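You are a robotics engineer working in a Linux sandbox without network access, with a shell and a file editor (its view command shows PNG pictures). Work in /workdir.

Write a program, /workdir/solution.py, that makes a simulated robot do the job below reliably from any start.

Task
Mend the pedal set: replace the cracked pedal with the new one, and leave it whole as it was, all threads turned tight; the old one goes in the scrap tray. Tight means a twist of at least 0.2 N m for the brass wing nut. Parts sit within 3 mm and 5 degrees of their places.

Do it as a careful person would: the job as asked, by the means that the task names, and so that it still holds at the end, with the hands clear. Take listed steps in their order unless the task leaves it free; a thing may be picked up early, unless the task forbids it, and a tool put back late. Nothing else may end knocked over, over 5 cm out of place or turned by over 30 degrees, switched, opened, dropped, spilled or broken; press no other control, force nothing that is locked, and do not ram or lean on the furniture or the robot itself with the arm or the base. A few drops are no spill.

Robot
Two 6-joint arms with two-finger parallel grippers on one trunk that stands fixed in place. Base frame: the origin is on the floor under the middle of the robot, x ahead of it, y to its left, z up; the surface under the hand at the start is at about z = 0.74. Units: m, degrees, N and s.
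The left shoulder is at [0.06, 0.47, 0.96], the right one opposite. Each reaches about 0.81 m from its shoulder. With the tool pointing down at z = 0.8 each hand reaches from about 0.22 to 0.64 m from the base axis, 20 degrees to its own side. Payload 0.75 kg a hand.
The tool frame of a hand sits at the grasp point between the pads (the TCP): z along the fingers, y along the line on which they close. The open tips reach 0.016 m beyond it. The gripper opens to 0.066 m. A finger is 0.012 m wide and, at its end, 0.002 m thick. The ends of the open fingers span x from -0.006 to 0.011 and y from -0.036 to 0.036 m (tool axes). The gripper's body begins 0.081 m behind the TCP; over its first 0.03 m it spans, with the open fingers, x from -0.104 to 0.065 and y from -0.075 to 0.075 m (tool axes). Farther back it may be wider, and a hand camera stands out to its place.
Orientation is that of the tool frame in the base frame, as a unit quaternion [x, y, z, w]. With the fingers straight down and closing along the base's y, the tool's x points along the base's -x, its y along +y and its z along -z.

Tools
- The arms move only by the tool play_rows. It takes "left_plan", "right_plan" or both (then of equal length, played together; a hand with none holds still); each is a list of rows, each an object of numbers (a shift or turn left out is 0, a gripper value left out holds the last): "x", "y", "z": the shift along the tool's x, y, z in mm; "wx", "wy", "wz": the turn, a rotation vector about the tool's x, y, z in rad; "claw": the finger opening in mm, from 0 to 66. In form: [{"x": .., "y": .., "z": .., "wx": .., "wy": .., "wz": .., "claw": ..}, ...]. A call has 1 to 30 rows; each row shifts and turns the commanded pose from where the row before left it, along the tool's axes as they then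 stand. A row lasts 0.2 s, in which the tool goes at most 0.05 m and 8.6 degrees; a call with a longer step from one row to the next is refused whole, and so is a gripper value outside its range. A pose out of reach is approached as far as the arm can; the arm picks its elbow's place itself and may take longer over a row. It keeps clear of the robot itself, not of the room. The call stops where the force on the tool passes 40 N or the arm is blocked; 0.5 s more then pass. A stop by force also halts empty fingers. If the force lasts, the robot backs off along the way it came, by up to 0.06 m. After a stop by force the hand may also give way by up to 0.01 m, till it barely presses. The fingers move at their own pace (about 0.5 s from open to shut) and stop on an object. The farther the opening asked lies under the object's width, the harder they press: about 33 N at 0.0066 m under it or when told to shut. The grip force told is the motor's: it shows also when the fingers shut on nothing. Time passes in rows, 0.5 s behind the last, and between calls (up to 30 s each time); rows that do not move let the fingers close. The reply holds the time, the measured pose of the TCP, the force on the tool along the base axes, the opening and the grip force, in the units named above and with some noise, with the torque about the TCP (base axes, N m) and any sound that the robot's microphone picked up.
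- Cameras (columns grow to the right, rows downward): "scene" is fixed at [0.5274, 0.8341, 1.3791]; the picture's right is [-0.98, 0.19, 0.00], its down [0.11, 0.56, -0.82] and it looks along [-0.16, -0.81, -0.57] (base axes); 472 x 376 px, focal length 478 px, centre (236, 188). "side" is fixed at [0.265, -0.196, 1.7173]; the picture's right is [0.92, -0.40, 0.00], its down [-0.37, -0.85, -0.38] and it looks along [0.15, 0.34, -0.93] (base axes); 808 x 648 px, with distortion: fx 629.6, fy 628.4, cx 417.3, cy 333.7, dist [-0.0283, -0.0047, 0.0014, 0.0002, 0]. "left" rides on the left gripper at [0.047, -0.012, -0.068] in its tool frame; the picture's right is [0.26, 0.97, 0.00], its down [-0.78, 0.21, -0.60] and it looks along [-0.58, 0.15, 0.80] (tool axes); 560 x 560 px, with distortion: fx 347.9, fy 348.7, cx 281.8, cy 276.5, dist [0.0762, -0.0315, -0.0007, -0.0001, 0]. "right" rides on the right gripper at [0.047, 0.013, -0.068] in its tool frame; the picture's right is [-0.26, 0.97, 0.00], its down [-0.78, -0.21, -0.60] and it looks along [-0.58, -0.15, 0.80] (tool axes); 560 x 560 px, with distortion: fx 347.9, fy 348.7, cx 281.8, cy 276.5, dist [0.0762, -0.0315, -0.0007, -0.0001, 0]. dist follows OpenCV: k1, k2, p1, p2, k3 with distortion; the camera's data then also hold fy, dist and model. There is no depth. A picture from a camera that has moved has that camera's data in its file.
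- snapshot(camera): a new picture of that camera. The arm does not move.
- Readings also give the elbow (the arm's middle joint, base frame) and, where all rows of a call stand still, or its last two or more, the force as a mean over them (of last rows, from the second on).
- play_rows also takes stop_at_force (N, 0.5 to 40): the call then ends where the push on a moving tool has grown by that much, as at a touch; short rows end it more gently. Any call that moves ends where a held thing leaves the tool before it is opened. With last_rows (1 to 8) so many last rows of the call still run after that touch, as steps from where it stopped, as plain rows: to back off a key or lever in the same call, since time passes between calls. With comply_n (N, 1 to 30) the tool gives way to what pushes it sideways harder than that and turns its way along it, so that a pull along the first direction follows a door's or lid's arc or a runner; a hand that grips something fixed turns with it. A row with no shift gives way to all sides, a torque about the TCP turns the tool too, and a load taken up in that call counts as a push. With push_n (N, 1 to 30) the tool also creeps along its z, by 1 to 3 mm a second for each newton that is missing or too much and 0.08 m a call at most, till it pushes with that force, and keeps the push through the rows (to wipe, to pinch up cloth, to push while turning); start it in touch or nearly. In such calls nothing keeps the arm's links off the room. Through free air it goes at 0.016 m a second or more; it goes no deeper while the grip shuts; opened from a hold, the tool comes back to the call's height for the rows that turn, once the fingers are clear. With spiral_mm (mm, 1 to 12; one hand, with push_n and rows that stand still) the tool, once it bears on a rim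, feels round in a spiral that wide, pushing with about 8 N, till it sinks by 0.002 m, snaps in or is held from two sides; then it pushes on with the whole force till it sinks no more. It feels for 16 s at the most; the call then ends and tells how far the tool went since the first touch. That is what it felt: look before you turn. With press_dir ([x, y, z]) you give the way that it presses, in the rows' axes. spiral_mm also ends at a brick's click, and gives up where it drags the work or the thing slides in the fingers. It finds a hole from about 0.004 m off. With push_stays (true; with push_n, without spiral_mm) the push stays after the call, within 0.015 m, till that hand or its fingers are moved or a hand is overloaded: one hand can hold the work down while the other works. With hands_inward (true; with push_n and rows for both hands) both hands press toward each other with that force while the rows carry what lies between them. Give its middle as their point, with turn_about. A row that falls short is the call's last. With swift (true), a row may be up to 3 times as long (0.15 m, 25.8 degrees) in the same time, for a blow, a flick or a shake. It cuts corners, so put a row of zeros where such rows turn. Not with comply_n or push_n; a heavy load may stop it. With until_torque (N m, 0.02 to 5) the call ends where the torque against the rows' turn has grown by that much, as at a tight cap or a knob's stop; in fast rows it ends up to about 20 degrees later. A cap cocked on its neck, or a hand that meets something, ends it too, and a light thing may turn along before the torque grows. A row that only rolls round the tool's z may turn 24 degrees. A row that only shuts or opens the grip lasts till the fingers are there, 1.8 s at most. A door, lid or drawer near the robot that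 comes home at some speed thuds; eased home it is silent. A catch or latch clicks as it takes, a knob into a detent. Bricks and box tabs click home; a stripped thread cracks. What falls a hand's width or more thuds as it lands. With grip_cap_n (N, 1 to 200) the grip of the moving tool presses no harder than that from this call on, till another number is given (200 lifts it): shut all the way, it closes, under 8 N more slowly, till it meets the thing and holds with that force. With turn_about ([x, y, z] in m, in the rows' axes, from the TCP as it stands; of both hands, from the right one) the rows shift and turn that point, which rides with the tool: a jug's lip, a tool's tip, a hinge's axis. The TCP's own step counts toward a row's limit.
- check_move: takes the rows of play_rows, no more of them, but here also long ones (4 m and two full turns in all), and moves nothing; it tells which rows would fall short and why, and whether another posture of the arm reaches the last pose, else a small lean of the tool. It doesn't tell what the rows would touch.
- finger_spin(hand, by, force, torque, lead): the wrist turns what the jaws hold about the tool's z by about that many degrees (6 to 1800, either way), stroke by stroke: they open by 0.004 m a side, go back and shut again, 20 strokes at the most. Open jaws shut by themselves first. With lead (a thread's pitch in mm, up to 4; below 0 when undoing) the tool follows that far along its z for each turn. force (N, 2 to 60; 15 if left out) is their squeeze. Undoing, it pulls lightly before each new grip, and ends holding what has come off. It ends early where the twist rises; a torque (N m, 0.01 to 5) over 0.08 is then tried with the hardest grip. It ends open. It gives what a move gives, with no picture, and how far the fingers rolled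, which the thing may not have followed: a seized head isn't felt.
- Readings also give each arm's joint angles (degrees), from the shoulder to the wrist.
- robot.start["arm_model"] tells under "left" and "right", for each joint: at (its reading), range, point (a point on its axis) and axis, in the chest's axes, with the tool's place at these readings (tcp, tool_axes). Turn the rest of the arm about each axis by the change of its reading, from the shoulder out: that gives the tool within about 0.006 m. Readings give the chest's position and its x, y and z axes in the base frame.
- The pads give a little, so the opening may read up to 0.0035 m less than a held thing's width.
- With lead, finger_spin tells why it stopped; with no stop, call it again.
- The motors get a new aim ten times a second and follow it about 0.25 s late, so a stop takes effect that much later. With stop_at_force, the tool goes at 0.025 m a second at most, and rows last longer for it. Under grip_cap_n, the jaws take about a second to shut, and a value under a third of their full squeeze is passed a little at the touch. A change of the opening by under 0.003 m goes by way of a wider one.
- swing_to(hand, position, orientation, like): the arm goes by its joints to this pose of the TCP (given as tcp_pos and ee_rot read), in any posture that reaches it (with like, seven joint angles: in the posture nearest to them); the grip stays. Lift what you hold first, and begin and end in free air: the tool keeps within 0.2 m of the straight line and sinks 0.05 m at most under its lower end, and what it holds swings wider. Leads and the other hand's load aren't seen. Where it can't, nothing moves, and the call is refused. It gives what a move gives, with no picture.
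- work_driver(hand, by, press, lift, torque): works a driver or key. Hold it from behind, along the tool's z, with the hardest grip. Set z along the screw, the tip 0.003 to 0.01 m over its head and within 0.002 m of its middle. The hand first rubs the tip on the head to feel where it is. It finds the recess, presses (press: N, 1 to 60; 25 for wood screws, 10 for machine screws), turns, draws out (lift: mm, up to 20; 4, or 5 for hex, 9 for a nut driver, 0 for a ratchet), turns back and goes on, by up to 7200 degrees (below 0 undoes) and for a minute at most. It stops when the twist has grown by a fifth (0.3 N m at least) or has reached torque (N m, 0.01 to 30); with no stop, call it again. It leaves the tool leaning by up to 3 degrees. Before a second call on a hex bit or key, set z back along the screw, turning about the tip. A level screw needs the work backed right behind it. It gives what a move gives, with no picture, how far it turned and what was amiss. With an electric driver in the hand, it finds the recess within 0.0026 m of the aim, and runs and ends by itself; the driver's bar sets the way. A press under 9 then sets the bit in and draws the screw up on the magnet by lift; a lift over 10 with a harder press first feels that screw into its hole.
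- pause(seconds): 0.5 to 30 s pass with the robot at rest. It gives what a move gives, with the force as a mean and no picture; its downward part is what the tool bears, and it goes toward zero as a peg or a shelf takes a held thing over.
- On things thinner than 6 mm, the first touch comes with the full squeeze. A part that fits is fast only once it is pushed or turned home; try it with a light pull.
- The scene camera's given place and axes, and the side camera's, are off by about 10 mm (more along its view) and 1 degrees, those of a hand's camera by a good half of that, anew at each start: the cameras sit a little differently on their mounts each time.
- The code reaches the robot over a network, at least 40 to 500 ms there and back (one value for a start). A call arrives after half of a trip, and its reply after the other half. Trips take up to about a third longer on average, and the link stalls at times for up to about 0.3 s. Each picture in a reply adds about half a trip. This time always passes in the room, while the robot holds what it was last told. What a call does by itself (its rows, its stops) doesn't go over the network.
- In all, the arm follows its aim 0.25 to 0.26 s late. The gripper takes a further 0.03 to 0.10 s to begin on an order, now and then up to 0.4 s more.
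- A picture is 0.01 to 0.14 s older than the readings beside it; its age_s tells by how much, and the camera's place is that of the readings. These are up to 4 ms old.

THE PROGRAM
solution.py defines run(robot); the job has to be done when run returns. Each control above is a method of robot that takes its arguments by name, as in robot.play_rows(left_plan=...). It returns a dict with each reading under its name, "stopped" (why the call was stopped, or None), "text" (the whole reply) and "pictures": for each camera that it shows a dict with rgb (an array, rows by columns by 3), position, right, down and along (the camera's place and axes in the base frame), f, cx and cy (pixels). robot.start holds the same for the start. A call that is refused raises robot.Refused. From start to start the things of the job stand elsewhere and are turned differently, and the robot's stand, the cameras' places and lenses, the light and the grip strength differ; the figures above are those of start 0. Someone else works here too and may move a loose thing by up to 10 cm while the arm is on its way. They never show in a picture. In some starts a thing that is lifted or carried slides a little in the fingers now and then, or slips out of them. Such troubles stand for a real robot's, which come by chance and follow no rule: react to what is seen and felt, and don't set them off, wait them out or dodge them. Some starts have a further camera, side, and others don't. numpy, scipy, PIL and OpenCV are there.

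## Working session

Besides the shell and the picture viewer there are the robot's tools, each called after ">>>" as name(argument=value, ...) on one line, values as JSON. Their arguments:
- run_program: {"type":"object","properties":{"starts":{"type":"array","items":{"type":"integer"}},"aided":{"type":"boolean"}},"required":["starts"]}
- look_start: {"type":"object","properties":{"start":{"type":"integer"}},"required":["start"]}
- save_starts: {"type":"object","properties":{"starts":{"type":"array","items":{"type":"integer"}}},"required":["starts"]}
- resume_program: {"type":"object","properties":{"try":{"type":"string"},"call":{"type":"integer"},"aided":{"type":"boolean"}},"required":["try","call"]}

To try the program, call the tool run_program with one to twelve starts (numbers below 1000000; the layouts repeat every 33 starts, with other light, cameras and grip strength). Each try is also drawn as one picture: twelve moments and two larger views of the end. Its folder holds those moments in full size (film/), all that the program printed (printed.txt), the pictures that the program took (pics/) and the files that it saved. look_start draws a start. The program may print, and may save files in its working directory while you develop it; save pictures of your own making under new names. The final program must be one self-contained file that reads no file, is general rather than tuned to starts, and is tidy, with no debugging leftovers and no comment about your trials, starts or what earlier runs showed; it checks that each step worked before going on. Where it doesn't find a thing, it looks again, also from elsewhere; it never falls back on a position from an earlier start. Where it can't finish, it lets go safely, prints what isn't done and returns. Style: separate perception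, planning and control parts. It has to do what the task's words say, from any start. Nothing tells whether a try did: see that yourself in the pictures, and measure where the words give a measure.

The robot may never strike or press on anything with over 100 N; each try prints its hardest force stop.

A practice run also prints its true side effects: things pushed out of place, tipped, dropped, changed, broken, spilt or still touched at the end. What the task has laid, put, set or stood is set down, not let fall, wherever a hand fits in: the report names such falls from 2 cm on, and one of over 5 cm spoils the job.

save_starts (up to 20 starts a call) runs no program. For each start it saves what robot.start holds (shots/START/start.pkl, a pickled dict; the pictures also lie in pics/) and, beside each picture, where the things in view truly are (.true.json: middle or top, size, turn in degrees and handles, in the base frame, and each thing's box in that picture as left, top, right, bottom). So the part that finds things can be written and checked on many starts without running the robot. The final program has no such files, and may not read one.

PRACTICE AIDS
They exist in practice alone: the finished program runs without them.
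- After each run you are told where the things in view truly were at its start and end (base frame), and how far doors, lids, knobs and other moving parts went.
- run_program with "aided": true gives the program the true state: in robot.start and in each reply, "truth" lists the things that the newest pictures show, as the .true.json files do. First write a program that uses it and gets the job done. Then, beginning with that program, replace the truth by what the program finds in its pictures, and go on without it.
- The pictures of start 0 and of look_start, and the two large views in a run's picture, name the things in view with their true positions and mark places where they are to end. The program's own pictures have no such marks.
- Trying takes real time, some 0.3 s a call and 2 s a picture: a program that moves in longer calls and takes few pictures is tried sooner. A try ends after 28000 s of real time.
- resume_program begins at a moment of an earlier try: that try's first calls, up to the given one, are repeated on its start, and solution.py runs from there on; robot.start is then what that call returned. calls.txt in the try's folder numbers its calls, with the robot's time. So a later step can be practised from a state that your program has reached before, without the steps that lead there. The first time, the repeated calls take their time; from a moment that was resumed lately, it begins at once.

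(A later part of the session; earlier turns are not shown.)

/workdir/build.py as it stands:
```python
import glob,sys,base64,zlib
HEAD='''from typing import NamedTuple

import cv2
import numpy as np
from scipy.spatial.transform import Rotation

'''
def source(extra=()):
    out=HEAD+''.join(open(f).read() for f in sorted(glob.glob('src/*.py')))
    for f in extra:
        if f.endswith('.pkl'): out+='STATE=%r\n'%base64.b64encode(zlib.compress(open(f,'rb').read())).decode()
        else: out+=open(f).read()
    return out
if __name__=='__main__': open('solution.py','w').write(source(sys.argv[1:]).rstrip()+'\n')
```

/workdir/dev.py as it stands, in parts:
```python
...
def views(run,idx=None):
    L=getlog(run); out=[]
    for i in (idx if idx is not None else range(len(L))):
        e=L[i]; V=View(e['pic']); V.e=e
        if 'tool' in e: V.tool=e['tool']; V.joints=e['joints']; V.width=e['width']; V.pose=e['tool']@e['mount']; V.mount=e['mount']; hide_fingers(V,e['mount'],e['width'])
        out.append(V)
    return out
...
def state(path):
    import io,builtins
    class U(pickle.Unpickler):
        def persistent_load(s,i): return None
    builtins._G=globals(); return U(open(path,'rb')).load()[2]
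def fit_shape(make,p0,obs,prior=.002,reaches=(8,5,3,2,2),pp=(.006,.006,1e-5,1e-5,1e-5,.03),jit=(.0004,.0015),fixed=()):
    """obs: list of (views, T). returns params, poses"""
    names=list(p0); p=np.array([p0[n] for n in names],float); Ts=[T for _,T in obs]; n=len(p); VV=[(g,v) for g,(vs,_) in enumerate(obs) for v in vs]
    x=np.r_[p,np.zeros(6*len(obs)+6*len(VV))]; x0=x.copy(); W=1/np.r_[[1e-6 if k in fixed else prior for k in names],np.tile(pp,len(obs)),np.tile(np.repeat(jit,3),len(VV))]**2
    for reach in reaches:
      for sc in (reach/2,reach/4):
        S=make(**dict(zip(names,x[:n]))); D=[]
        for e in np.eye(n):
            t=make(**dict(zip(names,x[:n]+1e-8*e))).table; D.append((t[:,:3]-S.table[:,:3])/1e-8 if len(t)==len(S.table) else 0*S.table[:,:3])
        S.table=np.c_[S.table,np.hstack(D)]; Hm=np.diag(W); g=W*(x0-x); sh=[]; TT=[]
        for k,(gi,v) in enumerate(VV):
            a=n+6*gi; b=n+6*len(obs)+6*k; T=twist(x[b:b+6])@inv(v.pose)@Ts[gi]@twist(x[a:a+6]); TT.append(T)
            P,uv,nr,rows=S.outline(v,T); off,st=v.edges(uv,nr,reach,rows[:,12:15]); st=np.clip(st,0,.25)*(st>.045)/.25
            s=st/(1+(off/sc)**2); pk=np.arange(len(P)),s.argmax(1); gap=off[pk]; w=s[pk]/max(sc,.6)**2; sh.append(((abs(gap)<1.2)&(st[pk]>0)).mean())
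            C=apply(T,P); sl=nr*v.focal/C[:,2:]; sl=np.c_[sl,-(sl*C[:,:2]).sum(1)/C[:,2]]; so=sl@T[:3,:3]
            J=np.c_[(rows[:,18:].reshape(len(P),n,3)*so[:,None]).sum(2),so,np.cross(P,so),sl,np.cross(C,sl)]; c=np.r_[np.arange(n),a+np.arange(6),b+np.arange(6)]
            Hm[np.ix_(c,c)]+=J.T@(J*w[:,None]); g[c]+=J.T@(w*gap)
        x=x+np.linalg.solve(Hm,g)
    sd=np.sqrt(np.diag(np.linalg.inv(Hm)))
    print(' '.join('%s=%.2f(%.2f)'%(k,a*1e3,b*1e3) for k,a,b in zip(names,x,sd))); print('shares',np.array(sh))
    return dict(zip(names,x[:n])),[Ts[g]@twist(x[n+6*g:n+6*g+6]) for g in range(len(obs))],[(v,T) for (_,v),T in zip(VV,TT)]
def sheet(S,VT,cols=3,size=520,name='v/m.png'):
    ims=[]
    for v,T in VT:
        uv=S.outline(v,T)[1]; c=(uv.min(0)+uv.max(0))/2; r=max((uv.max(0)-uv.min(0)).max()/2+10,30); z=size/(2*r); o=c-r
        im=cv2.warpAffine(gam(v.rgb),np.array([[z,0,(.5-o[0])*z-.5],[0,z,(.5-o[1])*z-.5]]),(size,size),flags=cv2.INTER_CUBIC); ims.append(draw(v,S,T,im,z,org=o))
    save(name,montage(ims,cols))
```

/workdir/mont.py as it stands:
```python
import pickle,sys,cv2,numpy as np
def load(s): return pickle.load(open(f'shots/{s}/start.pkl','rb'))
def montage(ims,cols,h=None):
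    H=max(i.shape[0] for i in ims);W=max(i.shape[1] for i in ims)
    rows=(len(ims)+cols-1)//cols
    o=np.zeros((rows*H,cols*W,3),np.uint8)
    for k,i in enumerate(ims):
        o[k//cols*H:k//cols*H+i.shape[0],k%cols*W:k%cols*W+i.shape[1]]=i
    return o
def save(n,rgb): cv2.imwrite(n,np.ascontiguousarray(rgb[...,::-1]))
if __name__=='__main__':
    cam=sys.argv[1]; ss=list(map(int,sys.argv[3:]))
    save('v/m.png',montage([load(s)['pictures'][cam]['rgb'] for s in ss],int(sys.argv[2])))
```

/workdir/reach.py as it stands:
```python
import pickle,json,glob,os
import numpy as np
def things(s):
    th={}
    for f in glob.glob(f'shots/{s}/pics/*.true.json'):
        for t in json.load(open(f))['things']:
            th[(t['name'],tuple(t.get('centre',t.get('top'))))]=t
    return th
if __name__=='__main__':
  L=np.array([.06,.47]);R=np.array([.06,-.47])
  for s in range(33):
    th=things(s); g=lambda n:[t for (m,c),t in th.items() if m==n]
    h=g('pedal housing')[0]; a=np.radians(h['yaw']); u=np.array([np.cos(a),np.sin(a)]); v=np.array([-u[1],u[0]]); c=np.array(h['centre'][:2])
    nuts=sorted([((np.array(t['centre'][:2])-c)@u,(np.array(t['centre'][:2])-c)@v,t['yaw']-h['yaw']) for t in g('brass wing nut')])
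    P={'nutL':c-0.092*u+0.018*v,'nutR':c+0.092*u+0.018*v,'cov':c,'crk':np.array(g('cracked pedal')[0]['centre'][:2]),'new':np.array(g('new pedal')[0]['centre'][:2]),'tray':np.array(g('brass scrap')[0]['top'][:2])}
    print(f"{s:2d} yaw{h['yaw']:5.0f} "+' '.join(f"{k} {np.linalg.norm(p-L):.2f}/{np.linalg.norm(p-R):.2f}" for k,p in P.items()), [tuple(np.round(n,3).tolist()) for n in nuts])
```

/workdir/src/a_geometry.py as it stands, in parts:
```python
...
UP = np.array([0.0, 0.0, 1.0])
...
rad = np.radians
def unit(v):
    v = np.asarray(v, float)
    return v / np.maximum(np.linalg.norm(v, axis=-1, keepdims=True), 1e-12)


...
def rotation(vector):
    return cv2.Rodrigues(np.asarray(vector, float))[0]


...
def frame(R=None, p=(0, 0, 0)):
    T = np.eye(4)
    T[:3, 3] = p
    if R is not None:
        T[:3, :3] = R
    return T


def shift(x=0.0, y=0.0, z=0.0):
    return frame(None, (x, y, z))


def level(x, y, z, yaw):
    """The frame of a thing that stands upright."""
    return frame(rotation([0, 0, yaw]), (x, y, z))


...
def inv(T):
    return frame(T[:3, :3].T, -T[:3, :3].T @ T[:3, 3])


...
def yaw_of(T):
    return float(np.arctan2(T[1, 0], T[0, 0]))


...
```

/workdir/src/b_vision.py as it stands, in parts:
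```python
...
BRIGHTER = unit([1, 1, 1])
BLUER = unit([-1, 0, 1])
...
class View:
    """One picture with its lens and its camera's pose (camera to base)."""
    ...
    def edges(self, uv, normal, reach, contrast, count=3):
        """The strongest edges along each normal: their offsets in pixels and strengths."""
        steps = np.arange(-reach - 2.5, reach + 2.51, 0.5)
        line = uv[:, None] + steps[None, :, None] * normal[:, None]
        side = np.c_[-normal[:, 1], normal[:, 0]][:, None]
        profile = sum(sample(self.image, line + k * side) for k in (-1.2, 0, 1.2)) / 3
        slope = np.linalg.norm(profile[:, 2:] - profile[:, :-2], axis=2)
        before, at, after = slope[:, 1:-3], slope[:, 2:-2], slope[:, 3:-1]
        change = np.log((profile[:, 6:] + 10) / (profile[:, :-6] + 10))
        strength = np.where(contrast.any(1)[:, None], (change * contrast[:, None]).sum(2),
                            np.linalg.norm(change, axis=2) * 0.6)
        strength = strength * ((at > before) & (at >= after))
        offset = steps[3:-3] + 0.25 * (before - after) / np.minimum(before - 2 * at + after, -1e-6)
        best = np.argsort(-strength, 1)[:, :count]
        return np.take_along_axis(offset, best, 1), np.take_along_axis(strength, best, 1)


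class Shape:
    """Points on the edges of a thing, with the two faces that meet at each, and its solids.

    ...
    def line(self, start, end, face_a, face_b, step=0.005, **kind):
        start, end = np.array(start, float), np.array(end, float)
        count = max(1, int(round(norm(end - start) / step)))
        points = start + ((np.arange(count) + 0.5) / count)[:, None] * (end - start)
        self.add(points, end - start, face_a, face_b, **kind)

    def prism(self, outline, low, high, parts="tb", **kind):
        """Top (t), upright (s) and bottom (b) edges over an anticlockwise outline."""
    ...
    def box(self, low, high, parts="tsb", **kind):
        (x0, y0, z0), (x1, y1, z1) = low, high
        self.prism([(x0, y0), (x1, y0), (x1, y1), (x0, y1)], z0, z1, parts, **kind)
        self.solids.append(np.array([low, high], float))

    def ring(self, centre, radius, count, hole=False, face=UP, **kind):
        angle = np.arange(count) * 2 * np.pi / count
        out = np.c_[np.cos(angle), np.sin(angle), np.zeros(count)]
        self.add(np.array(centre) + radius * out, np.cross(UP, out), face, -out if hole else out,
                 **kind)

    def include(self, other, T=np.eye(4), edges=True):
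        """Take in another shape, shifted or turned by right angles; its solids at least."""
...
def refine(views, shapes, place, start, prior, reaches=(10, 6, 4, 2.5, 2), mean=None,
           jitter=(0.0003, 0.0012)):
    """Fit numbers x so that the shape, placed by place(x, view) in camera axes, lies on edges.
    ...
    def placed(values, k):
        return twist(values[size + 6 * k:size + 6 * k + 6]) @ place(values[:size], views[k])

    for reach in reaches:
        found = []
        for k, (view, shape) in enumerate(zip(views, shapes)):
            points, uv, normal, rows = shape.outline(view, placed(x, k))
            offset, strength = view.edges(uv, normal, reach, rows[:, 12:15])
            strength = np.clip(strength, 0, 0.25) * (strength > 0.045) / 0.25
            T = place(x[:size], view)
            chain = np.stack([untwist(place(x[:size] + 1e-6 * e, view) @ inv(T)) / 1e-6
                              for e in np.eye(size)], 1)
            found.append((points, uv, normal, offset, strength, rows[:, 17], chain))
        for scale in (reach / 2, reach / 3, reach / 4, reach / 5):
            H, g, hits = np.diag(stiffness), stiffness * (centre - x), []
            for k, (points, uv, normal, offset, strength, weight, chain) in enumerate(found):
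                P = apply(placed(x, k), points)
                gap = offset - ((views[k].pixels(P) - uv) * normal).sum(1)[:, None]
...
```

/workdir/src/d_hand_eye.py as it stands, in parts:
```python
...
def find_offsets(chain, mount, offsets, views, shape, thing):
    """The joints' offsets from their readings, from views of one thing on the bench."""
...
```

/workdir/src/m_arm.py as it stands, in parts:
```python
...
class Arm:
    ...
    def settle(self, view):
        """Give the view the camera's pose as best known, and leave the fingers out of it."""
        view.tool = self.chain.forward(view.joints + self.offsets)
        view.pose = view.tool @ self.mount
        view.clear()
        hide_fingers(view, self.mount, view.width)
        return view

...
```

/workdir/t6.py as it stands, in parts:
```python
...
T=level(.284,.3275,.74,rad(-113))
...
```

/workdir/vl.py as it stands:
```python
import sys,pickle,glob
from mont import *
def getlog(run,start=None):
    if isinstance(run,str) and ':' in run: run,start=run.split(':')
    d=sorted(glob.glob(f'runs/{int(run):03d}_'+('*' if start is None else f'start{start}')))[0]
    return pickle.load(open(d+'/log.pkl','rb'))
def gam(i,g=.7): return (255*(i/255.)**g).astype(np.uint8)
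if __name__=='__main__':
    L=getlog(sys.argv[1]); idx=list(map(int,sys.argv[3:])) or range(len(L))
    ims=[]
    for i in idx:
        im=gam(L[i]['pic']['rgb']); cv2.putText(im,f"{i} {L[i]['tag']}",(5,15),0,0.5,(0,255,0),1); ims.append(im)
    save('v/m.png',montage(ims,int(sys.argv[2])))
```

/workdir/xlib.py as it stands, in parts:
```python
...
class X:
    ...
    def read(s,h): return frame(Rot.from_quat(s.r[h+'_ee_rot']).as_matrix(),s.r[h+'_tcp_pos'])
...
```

View /workdir/v/m.png

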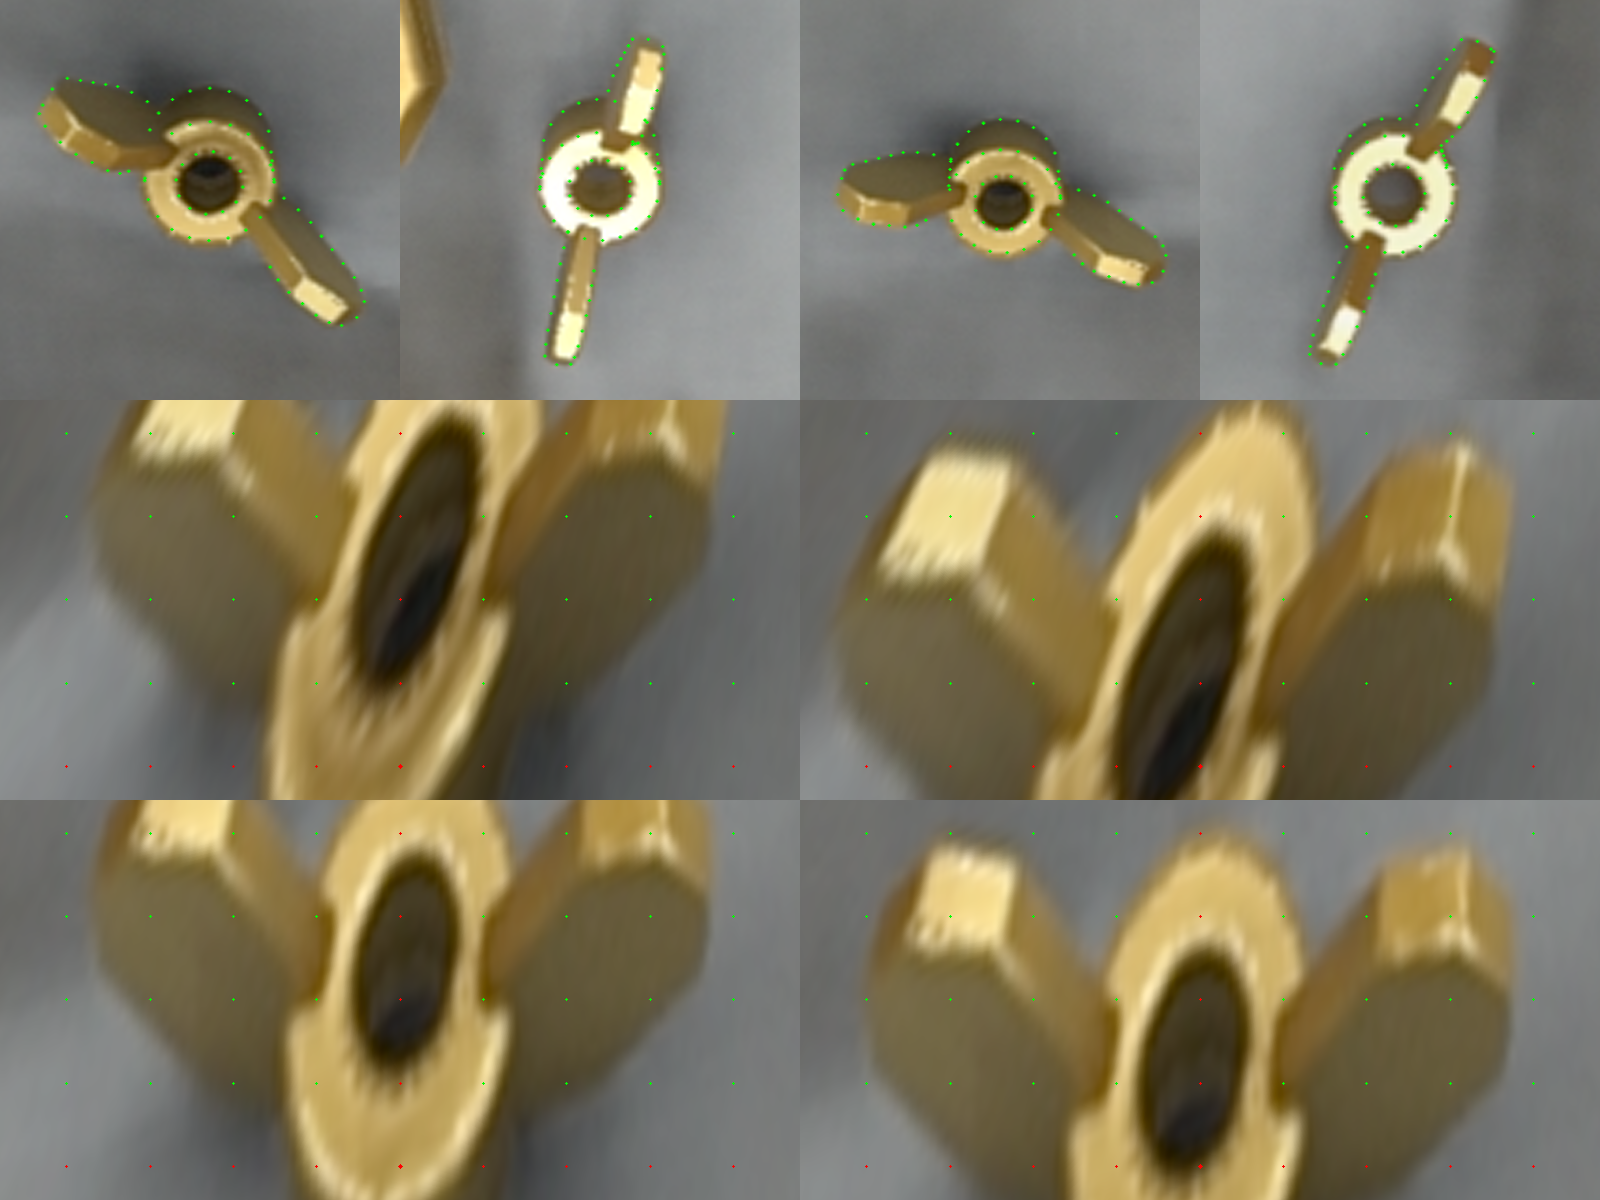

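```bash
cd /workdir && sed -i 's/h=.009,/h=.0094,/' t6.py && python3 t6.py && cat > t7.py <<'E'
from dev import *
def pedal(w,h,y0,y1,ky,kr,kh,pr,pl,pz,py,ph,**v):
    S=Shape(); S.box([-w,y0,0],[w,y1,h],'',); S.prism([(-w,y0),(w,y0),(w,y1),(-w,y1)],0,h,'tb',bevel=.0005,contrast=BLUER); S.table=S.table[S.table[:,1]>y0+.001]
    S.ring([0,ky,kh],kr,16,bevel=.0005); S.box([-.005,ky-.005,h],[.005,ky+.005,kh],'')
    o=[(-.0073,-.0823)]+[(v[f'x{i}'],v[f'y{i}_']) for i in range(8)]+[(.0074,-.0823)]
    p=Shape(); p.prism(o,0,ph,'tb',bevel=.001,contrast=BLUER,step=.004); p.table=p.table[p.table[:,1]<-.1]; S.include(p)
    q=Shape(); a=np.arange(12)*np.pi/6; q.prism(np.c_[np.cos(a),np.sin(a)]*pr,.009,pl,'ts',step=.003); 
    for s in (1,-1): S.include(q,frame(rotation([0,s*np.pi/2,0]),[0,py,pz]))
    return S
p=dict(w=.0075,h=.0141,y0=-.0821,y1=.0931,ky=.084,kr=.0068,kh=.021,pr=.0027,pl=.0191,pz=.0071,py=.018,ph=.007)
for i,(a,b) in enumerate([(-.0055,-.1216),(-.0014,-.1376),(.0037,-.1478),(.0106,-.1528),(.0218,-.1526),(.0292,-.1468),(.0317,-.1376),(.0278,-.1225)]): p[f'x{i}']=a; p[f'y{i}_']=b
def planar(V,S,T,reaches=(20,14,10,6,4,2)):
    f=refine(V,S,lambda x,v:inv(v.pose)@T@level(x[0],x[1],0,x[2]),np.zeros(3),[.01,.01,.05],reaches=reaches); T=T@level(*f.x[:2],0,f.x[2]); print(T[:3,3],np.degrees(yaw_of(T)),f.share); return T
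V=views(13,[13,14,17,18,19,20]); T=planar(V,pedal(**p),level(.415,.037,.74,rad(-90)))
V2=views(12,[3,5,8,11])+views(13,[4]); T2=planar(V2,pedal(**p),level(.381,-.015,.74,rad(78))@shift(-.0065,.03))
p,Ts,VT=fit_shape(pedal,p,[(V,T),(V2,T2)],reaches=(5,4,3,2,2),fixed=('y0','py'))
sheet(pedal(**p),[VT[i] for i in (2,3,4,5,6,8)],3)
E
python3 t7.py
```

```text
[0.284 0.329 0.74 ] 0.7297297297297297
r=6.51(0.03) h=9.85(0.20) rb=3.37(0.04) t=1.41(0.05) x1=11.83(0.59) z1=5.09(0.63) x2=18.26(0.14) z2=12.68(0.43) x3=18.67(0.11) z3=17.15(0.33) x4=14.89(0.52) z4=19.53(0.34) x5=9.90(0.26) z5=18.03(0.42)
shares [0.975 0.894 0.93  0.965 0.964]
[0.416 0.043 0.74 ] -90.08213788556786 0.8636363636363636
[ 0.355 -0.01   0.74 ] 77.60846891828395 0.8135593220338984
w=8.18(0.04) h=12.14(0.11) y0=-82.10(0.00) y1=93.31(0.20) ky=82.18(0.15) kr=6.70(0.13) kh=20.19(0.23) pr=2.50(0.05) pl=18.93(0.08) pz=5.70(0.15) py=18.00(0.00) ph=6.36(0.20) x0=-6.09(0.15) y0_=-120.93(0.96) x1=-2.10(0.40) y1_=-137.25(1.12) x2=3.29(0.43) y2_=-148.45(0.59) x3=9.69(0.64) y3_=-153.18(0.34) x4=21.54(0.66) y4_=-153.23(0.28) x5=31.95(0.45) y5_=-147.04(0.54) x6=31.68(0.60) y6_=-138.68(1.82) x7=27.45(0.47) y7_=-122.23(1.02)
shares [0.976 0.905 0.854 0.916 0.917 0.919 0.827 0.881 0.885 0.846 0.791]
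```

View /workdir/v/m.png

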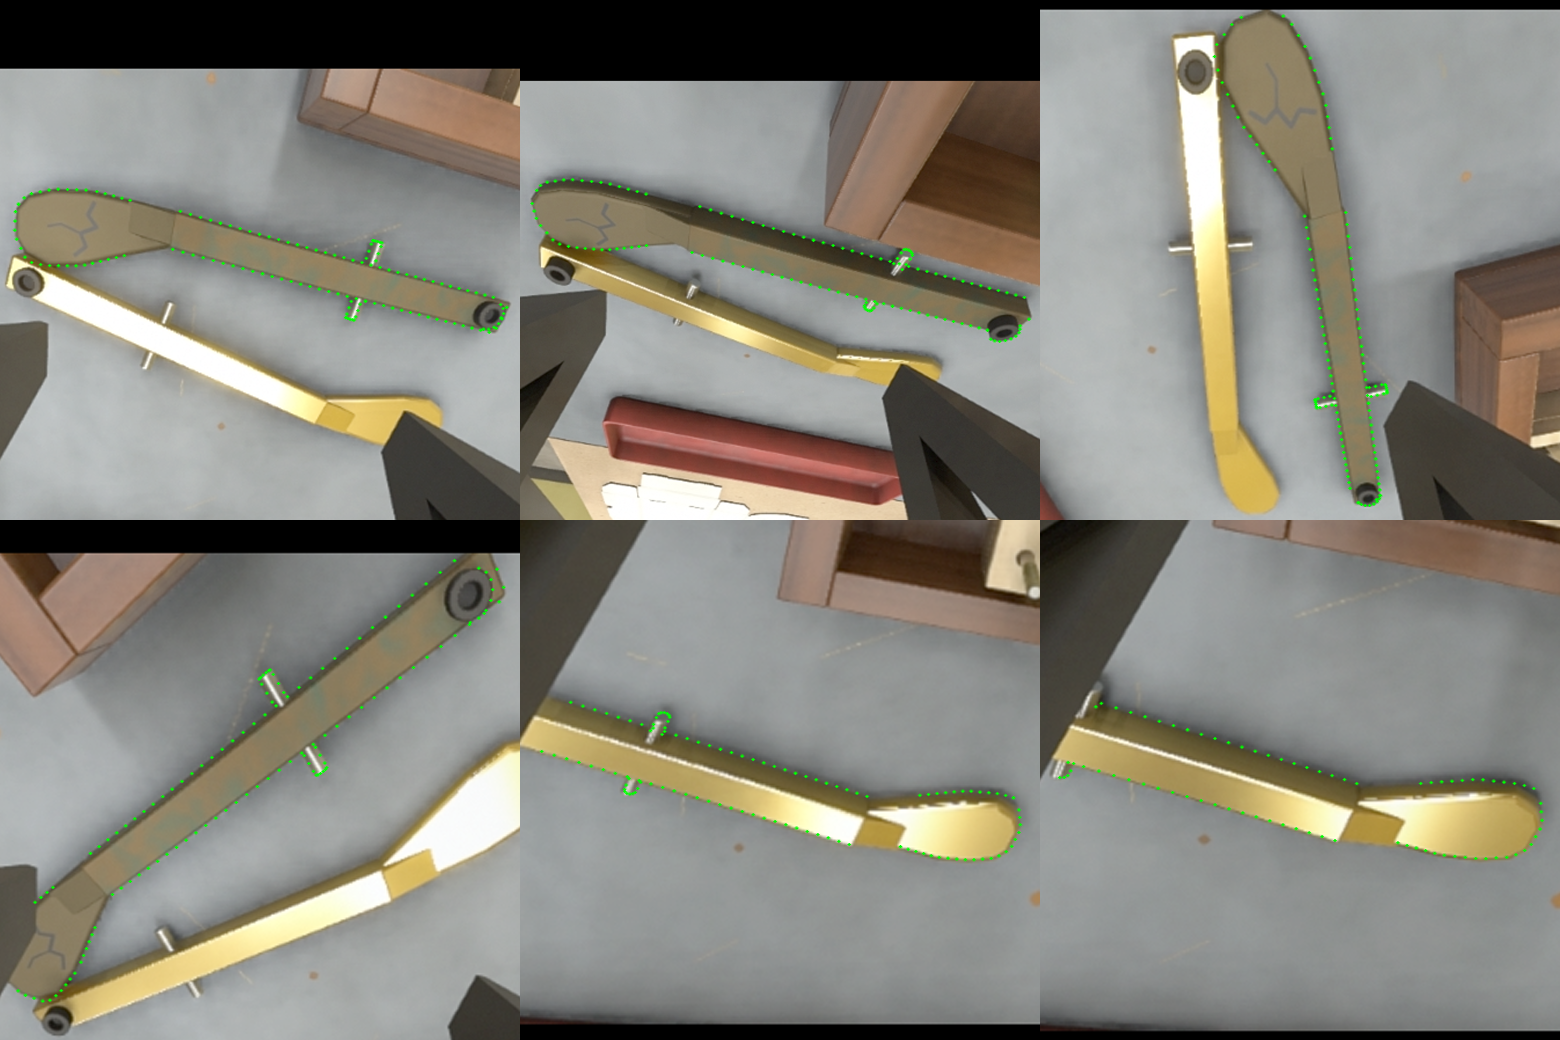

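```bash
cd /workdir && cat > t8.py <<'E'
from dev import *
def planar(V,S,T,reaches=(20,14,10,6,4,2)):
    f=refine(V,S,lambda x,v:inv(v.pose)@T@level(x[0],x[1],0,x[2]),np.zeros(3),[.01,.01,.05],reaches=reaches); T=T@level(*f.x[:2],0,f.x[2]); print(T[:3,3],np.degrees(yaw_of(T)),f.share); return T
def walls(L,W,top,fi,bi,ei,sl,by0,by1,bz,bg,be,sx,sy,sz,sr):
    S=Shape(); cuts=[-L,-.06-sl,-.06+sl,-sl,sl,.06-sl,.06+sl,L]
    for a,b in zip(cuts[::2],cuts[1::2]):
        for lo,hi in ((-W,fi),(bi,W)): S.box([a,lo,0],[b,hi,top],'t',crease=True,bevel=.0005)
    for a,b in ((-L,-ei),(ei,L)): S.box([a,fi,0],[b,bi,top],'t',crease=True,bevel=.0005)
    t=S.table; S.table=t[~((abs(t[:,0])>ei+.001)&(abs(t[:,0])<L-.001)&(abs(t[:,1])<W-.001))]
    for a,b in ((-be,-.06-bg),(-.06+bg,-bg),(bg,.06-bg),(.06+bg,be)): S.box([a,by0,0],[b,by1,bz],'t',crease=True,contrast=-BRIGHTER,step=.004)
    for s in(-1,1): S.ring([s*sx,sy,sz],sr,10,weight=1,bevel=.0005)
    for x in (-.06,0): S.box([x-.008,-.1,.029],[x+.008,.093,.042],'')
    return S
p=dict(L=.125,W=.0675,top=.056,fi=-.05,bi=.0525,ei=.11,sl=.0101,by0=.006,by1=.03,bz=.044,bg=.009,be=.1061,sx=.092,sy=.018,sz=.085,sr=.0026)
V=views(13,[4,5,6,11,12,13,14,15,16])+views(14,[4,5]); T=planar(V[3:],walls(**p),level(.4455,.219,.74,rad(-90)))
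p,Ts,VT=fit_shape(walls,p,[(V[:3],T),(V[3:],T)],reaches=(5,4,3,2,2),fixed=())
sheet(walls(**p),[VT[i] for i in (3,4,5)],3,name='v/a.png')
def bar(L,W,h,hx,hr):
    S=Shape(); S.box([-L,-W,0],[L,W,h],'tsb',bevel=.0003)
    for s in(-1,1): S.ring([s*hx,0,h],hr,12,hole=True,crease=True,contrast=-BRIGHTER)
    return S
p=dict(L=.106,W=.012,h=.012,hx=.092,hr=.0033)
V=views(13,[4,5,11,12,14]); T=planar(V,bar(**p),level(.576,.204,.74,rad(-91)))
p,Ts,VT1=fit_shape(bar,p,[(V,T)],reaches=(5,4,3,2,2)); Sb=bar(**p)
def cover(L,W,h,hx,hy,hr,bv,sz,sr,bl,bw):
    S=Shape(); S.box([-L,-W,0],[L,W,h],'tb',bevel=.0025,step=.006,contrast=BLUER)
    for s in(-1,1): S.ring([s*hx,hy,h],hr,12,hole=True,crease=True,contrast=-BRIGHTER); S.ring([s*.026,0,sz],sr,24,hole=True,crease=True,contrast=-BRIGHTER)
    S.box([-bl,-bw,h],[bl,bw,sz],'t',bevel=.003)
    return S
p=dict(L=.125,W=.0675,h=.016,hx=.092,hy=.018,hr=.0033,bv=0,sz=.0384,sr=.0108,bl=.046,bw=.021)
V=views(11,[11,12,13,14]); A,B,H,G=state('runs/011_start28/state_cover_up.pkl')
p,Ts,VT2=fit_shape(cover,p,[(V[:2],H@shift(z=.056)),([V[2]],H@shift(z=.056)),([V[3]],V[3].tool@inv(V[2].tool)@H@shift(z=.056))],reaches=(7,5,4,3,2,2),fixed=('h','L','W','bv'),pp=(.002,.002,.0005,.003,.003,.02)); Sc=cover(**p)
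sheet(Sb,[VT1[0]],1,name='v/b.png'); sheet(Sc,[VT2[1],VT2[3]],2,name='v/c.png')
REDDER=unit([2,-1,-1])
def tray(L,W,h,L0,W0):
    S=Shape(); c=.008
    for z,l,w,f in ((h,L,W,UP),(0,L0,W0,-UP)):
        for s in(-1,1):
            S.line([-l+c,s*w,z],[l-c,s*w,z],[0,s,0],f,step=.008,contrast=-REDDER,bevel=.001); S.line([s*l,-w+c,z],[s*l,w-c,z],[s,0,0],f,contrast=-REDDER,bevel=.001)
    return S
p=dict(L=.15,W=.0475,h=.028,L0=.15,W0=.0475)
A,B,H=state('runs/014_start28/state_x.pkl'); V=[B.settle(v) for v in views(14,range(6,14))]
o,T,f=find_offsets(B.chain,B.mount,B.offsets,V,tray(**p),level(.427,-.202,.74,0)); print(np.degrees(o),np.degrees(f.spread[:6]),T[:3,3],f.shares); B.offsets=o; V=[B.settle(v) for v in V]
p,Ts,VT=fit_shape(tray,p,[(V,T)],reaches=(4,3,2,2)); sheet(tray(**p),[VT[i] for i in (0,2,6)],3,name='v/d.png')
I=lambda n:cv2.imread(f'v/{n}.png'); cv2.imwrite('v/m.png',np.vstack([I('a'),np.hstack([I('b'),I('c')]),I('d')]))
E
python3 t8.py
```

```text
[0.447 0.223 0.74 ] -89.99999301606391 0.8056729028364514
L=124.78(0.07) W=67.26(0.05) top=56.60(0.15) fi=-49.95(0.05) bi=52.55(0.05) ei=110.11(0.06) sl=9.69(0.03) by0=5.91(0.03) by1=30.05(0.04) bz=43.29(0.18) bg=8.67(0.05) be=106.65(0.11) sx=91.82(0.09) sy=17.84(0.07) sz=86.23(0.22) sr=2.09(0.07)
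shares [0.81  0.849 0.886 0.793 0.854 0.893 0.896 0.592 0.805 0.661 0.917]
[0.578 0.21  0.74 ] -90.26560427421931 0.9905660377358491
L=106.08(0.15) W=11.82(0.08) h=12.02(0.24) hx=92.22(0.15) hr=3.33(0.05)
shares [0.99 1.   0.99 1.   1.  ]
L=125.00(0.00) W=67.50(0.00) h=16.00(0.00) hx=92.53(0.19) hy=18.13(0.11) hr=3.49(0.09) bv=0.00(0.00) sz=38.41(0.09) sr=10.91(0.02) bl=46.19(0.04) bw=20.83(0.03)
shares [0.967 0.943 0.817 0.855]
[-0.    -0.303 -0.105  0.568  0.918 -3.195] [0.4   0.077 0.116 0.057 0.081 0.131] [ 0.425 -0.196  0.74 ] [0.8333333333333334, 1.0, 0.9620253164556962, 0.8536585365853658, 1.0, 1.0, 0.9879518072289156, 0.6973684210526315]
L=150.00(2.00) W=47.74(0.04) h=27.44(0.20) L0=150.00(2.00) W0=46.93(0.15)
shares [0.931 0.987 1.    0.878 1.    1.    1.    0.727]
```

View /workdir/v/m.png

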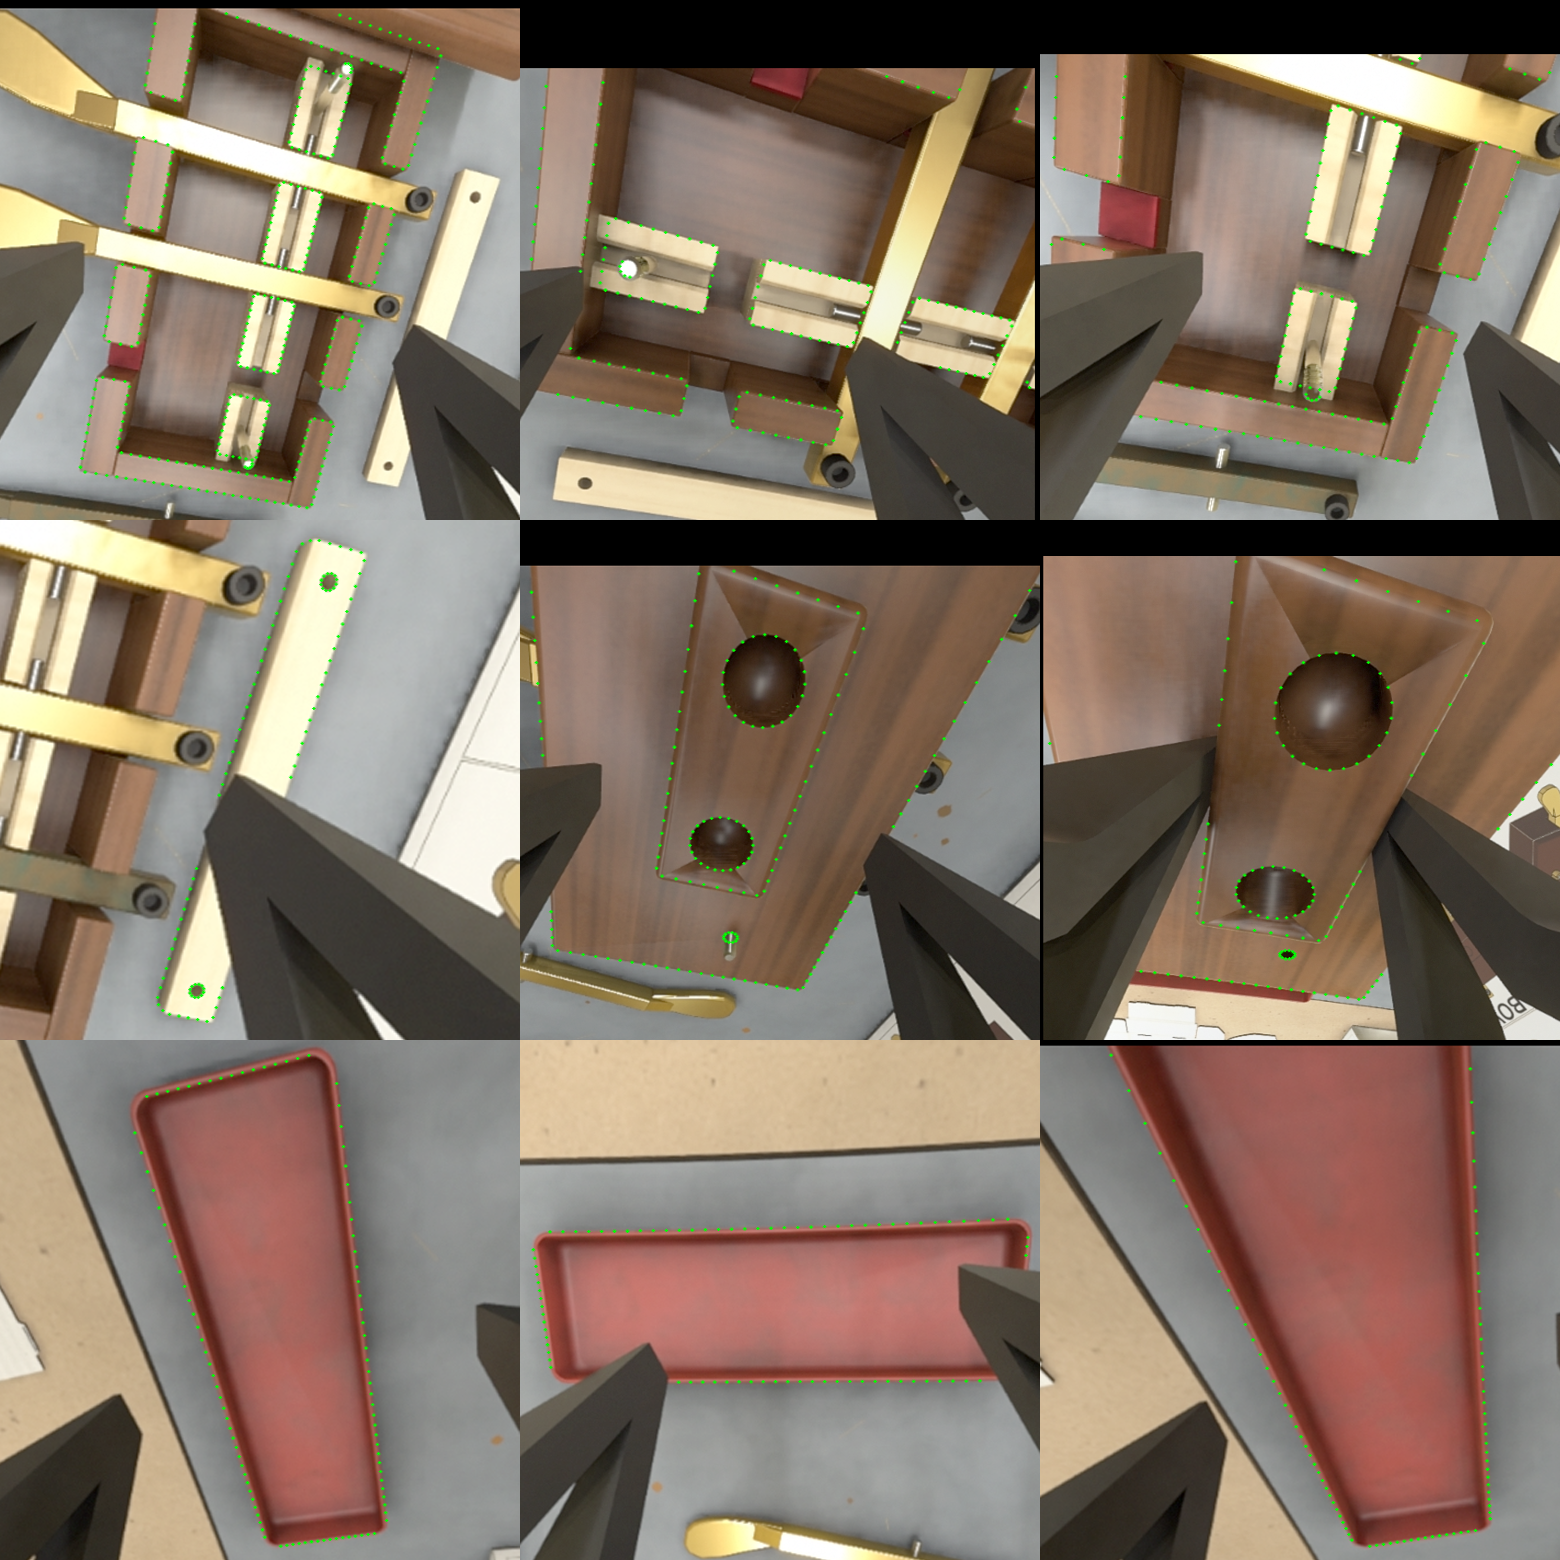

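```bash
cd /workdir && python3 - <<'E'
s=open('t8.py').read()
s=s[:s.index('def walls')]+s[s.index('REDDER='):s.index("I=lambda")]
s=s.replace("L=.15,W=.0475,h=.028,L0=.15,","L=.1522,W=.0475,h=.028,L0=.1512,")
open('t9.py','w').write(s)
E
python3 t9.py; cat > t10.py <<'E'
from dev import *
from reach import things
rows=[]
for s in range(0,33,2):
    st=load(s); V=View(st['pictures']['left']); rows.append(cv2.resize(st['pictures']['left']['rgb'],(280,280),interpolation=cv2.INTER_AREA))
    if s<14: rows.append(cv2.resize(st['pictures']['right']['rgb'],(280,280),interpolation=cv2.INTER_AREA))
save('v/m.png',montage(rows,6))
print([ 'side' in load(s)['pictures'] for s in range(33)].count(True))
for h in('left','right'):
    P=np.array([load(s)[h+'_tcp_pos'] for s in range(33)]); print(P.min(0),P.max(0))
P=np.array([load(s)['chest position'] for s in range(33)]); print(P.min(0),P.max(0))
E
python3 t10.py
```

```text
[ 0.    -0.813  0.195  0.558  0.323 -3.023] [0.4   0.083 0.123 0.057 0.083 0.131] [ 0.43  -0.194  0.74 ] [0.9134615384615384, 0.9625, 0.9012345679012346, 0.8170731707317073, 0.8554216867469879, 0.8947368421052632, 0.9058823529411765, 0.810126582278481]
L=152.07(0.27) W=47.41(0.09) h=27.61(0.45) L0=150.47(0.38) W0=46.59(0.21)
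shares [0.922 0.914 0.926 0.915 0.88  0.897 0.918 0.938]
33
[0.264 0.105 0.973] [0.434 0.466 1.099]
[ 0.269 -0.165  0.971] [0.351 0.043 1.071]
[-0.   -0.    0.96] [0.   0.   0.96]
```

View /workdir/v/m.png

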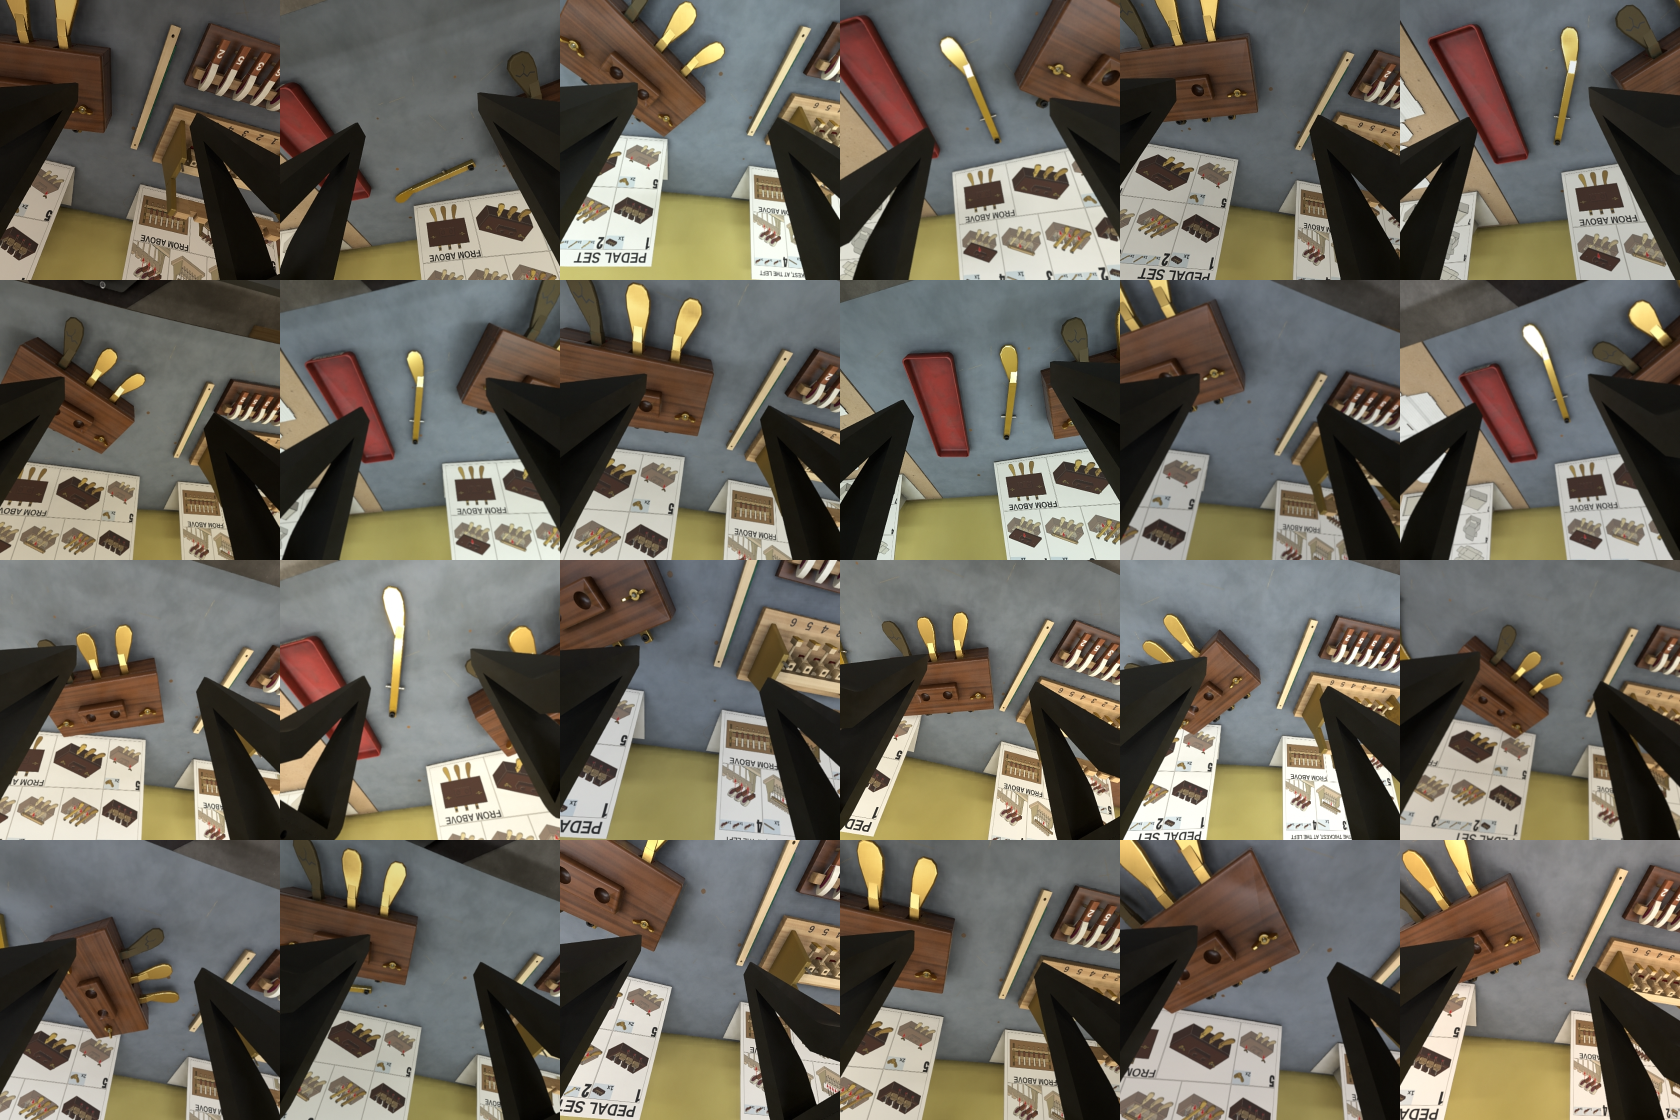

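```bash
cd /workdir && python3 - <<'E'
p='src/b_vision.py'; s=open(p).read()
s=s.replace('''        best = np.argsort(-strength, 1)[:, :count]
        return np.take_along_axis(offset, best, 1), np.take_along_axis(strength, best, 1)
''','''        best = np.argsort(-strength, 1)[:, :count]
        strength = np.take_along_axis(strength, best, 1)
        rank = np.where(contrast.any(1)[:, None], strength / np.maximum(strength[:, :1], 0.01), 1)
        trust = np.clip(strength / 0.25, 0, 1) * (strength > 0.045) * rank
        return np.take_along_axis(offset, best, 1), trust
''').replace("their offsets in pixels and strengths.","their offsets in pixels, and the trust in them.")
s=s.replace('''            strength = np.clip(strength, 0, 0.25) * (strength > 0.045) / 0.25
''','')
open(p,'w').write(s)
p='dev.py'; s=open(p).read()
s=s.replace(" st=np.clip(st,0,.25)*(st>.045)/.25","")
open(p,'w').write(s)
s=open('t9.py').read().replace("L=.1522,W=.0475,h=.028,L0=.1512,","L=.1502,W=.0475,h=.028,L0=.1492,").replace("(0,2,6)],3,name='v/d.png')","(0,3,7)],3)")
open('t9.py','w').write(s)
E
python3 t9.py; python3 t3.py | grep pic
```

```text
[-0.    -0.237 -0.124  0.491  0.988 -3.381] [0.4   0.077 0.117 0.057 0.079 0.13 ] [ 0.425 -0.197  0.74 ] [0.9519230769230769, 1.0, 1.0, 0.8554216867469879, 0.9878048780487805, 1.0, 0.9642857142857143, 0.6883116883116883]
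L=151.57(0.26) W=47.93(0.09) h=25.93(0.46) L0=149.23(1.96) W0=47.10(0.19)
shares [0.856 1.    1.    0.831 0.976 1.    0.976 0.848]
1 pic [ 0.023 -0.026 -0.204 -0.551 -1.193 -0.296] [5.625 1.204 5.897] share 0.93 res [0.551 0.701 0.401 3.506 2.958 1.354] t 2.5
4 pic [-0.012 -0.108  0.045  1.281 -1.136 -0.037] [ 1.953 -3.758 -5.677] share 0.93 res [0.22  0.282 0.2   2.398 2.212 1.098] t 2.6
28 pic [ 0.03  -0.085  0.17  -1.835  0.35  -0.966] [ 0.891  5.113 13.02 ] share 0.92 res [0.449 0.474 0.225 3.149 3.091 0.871] t 2.4
```

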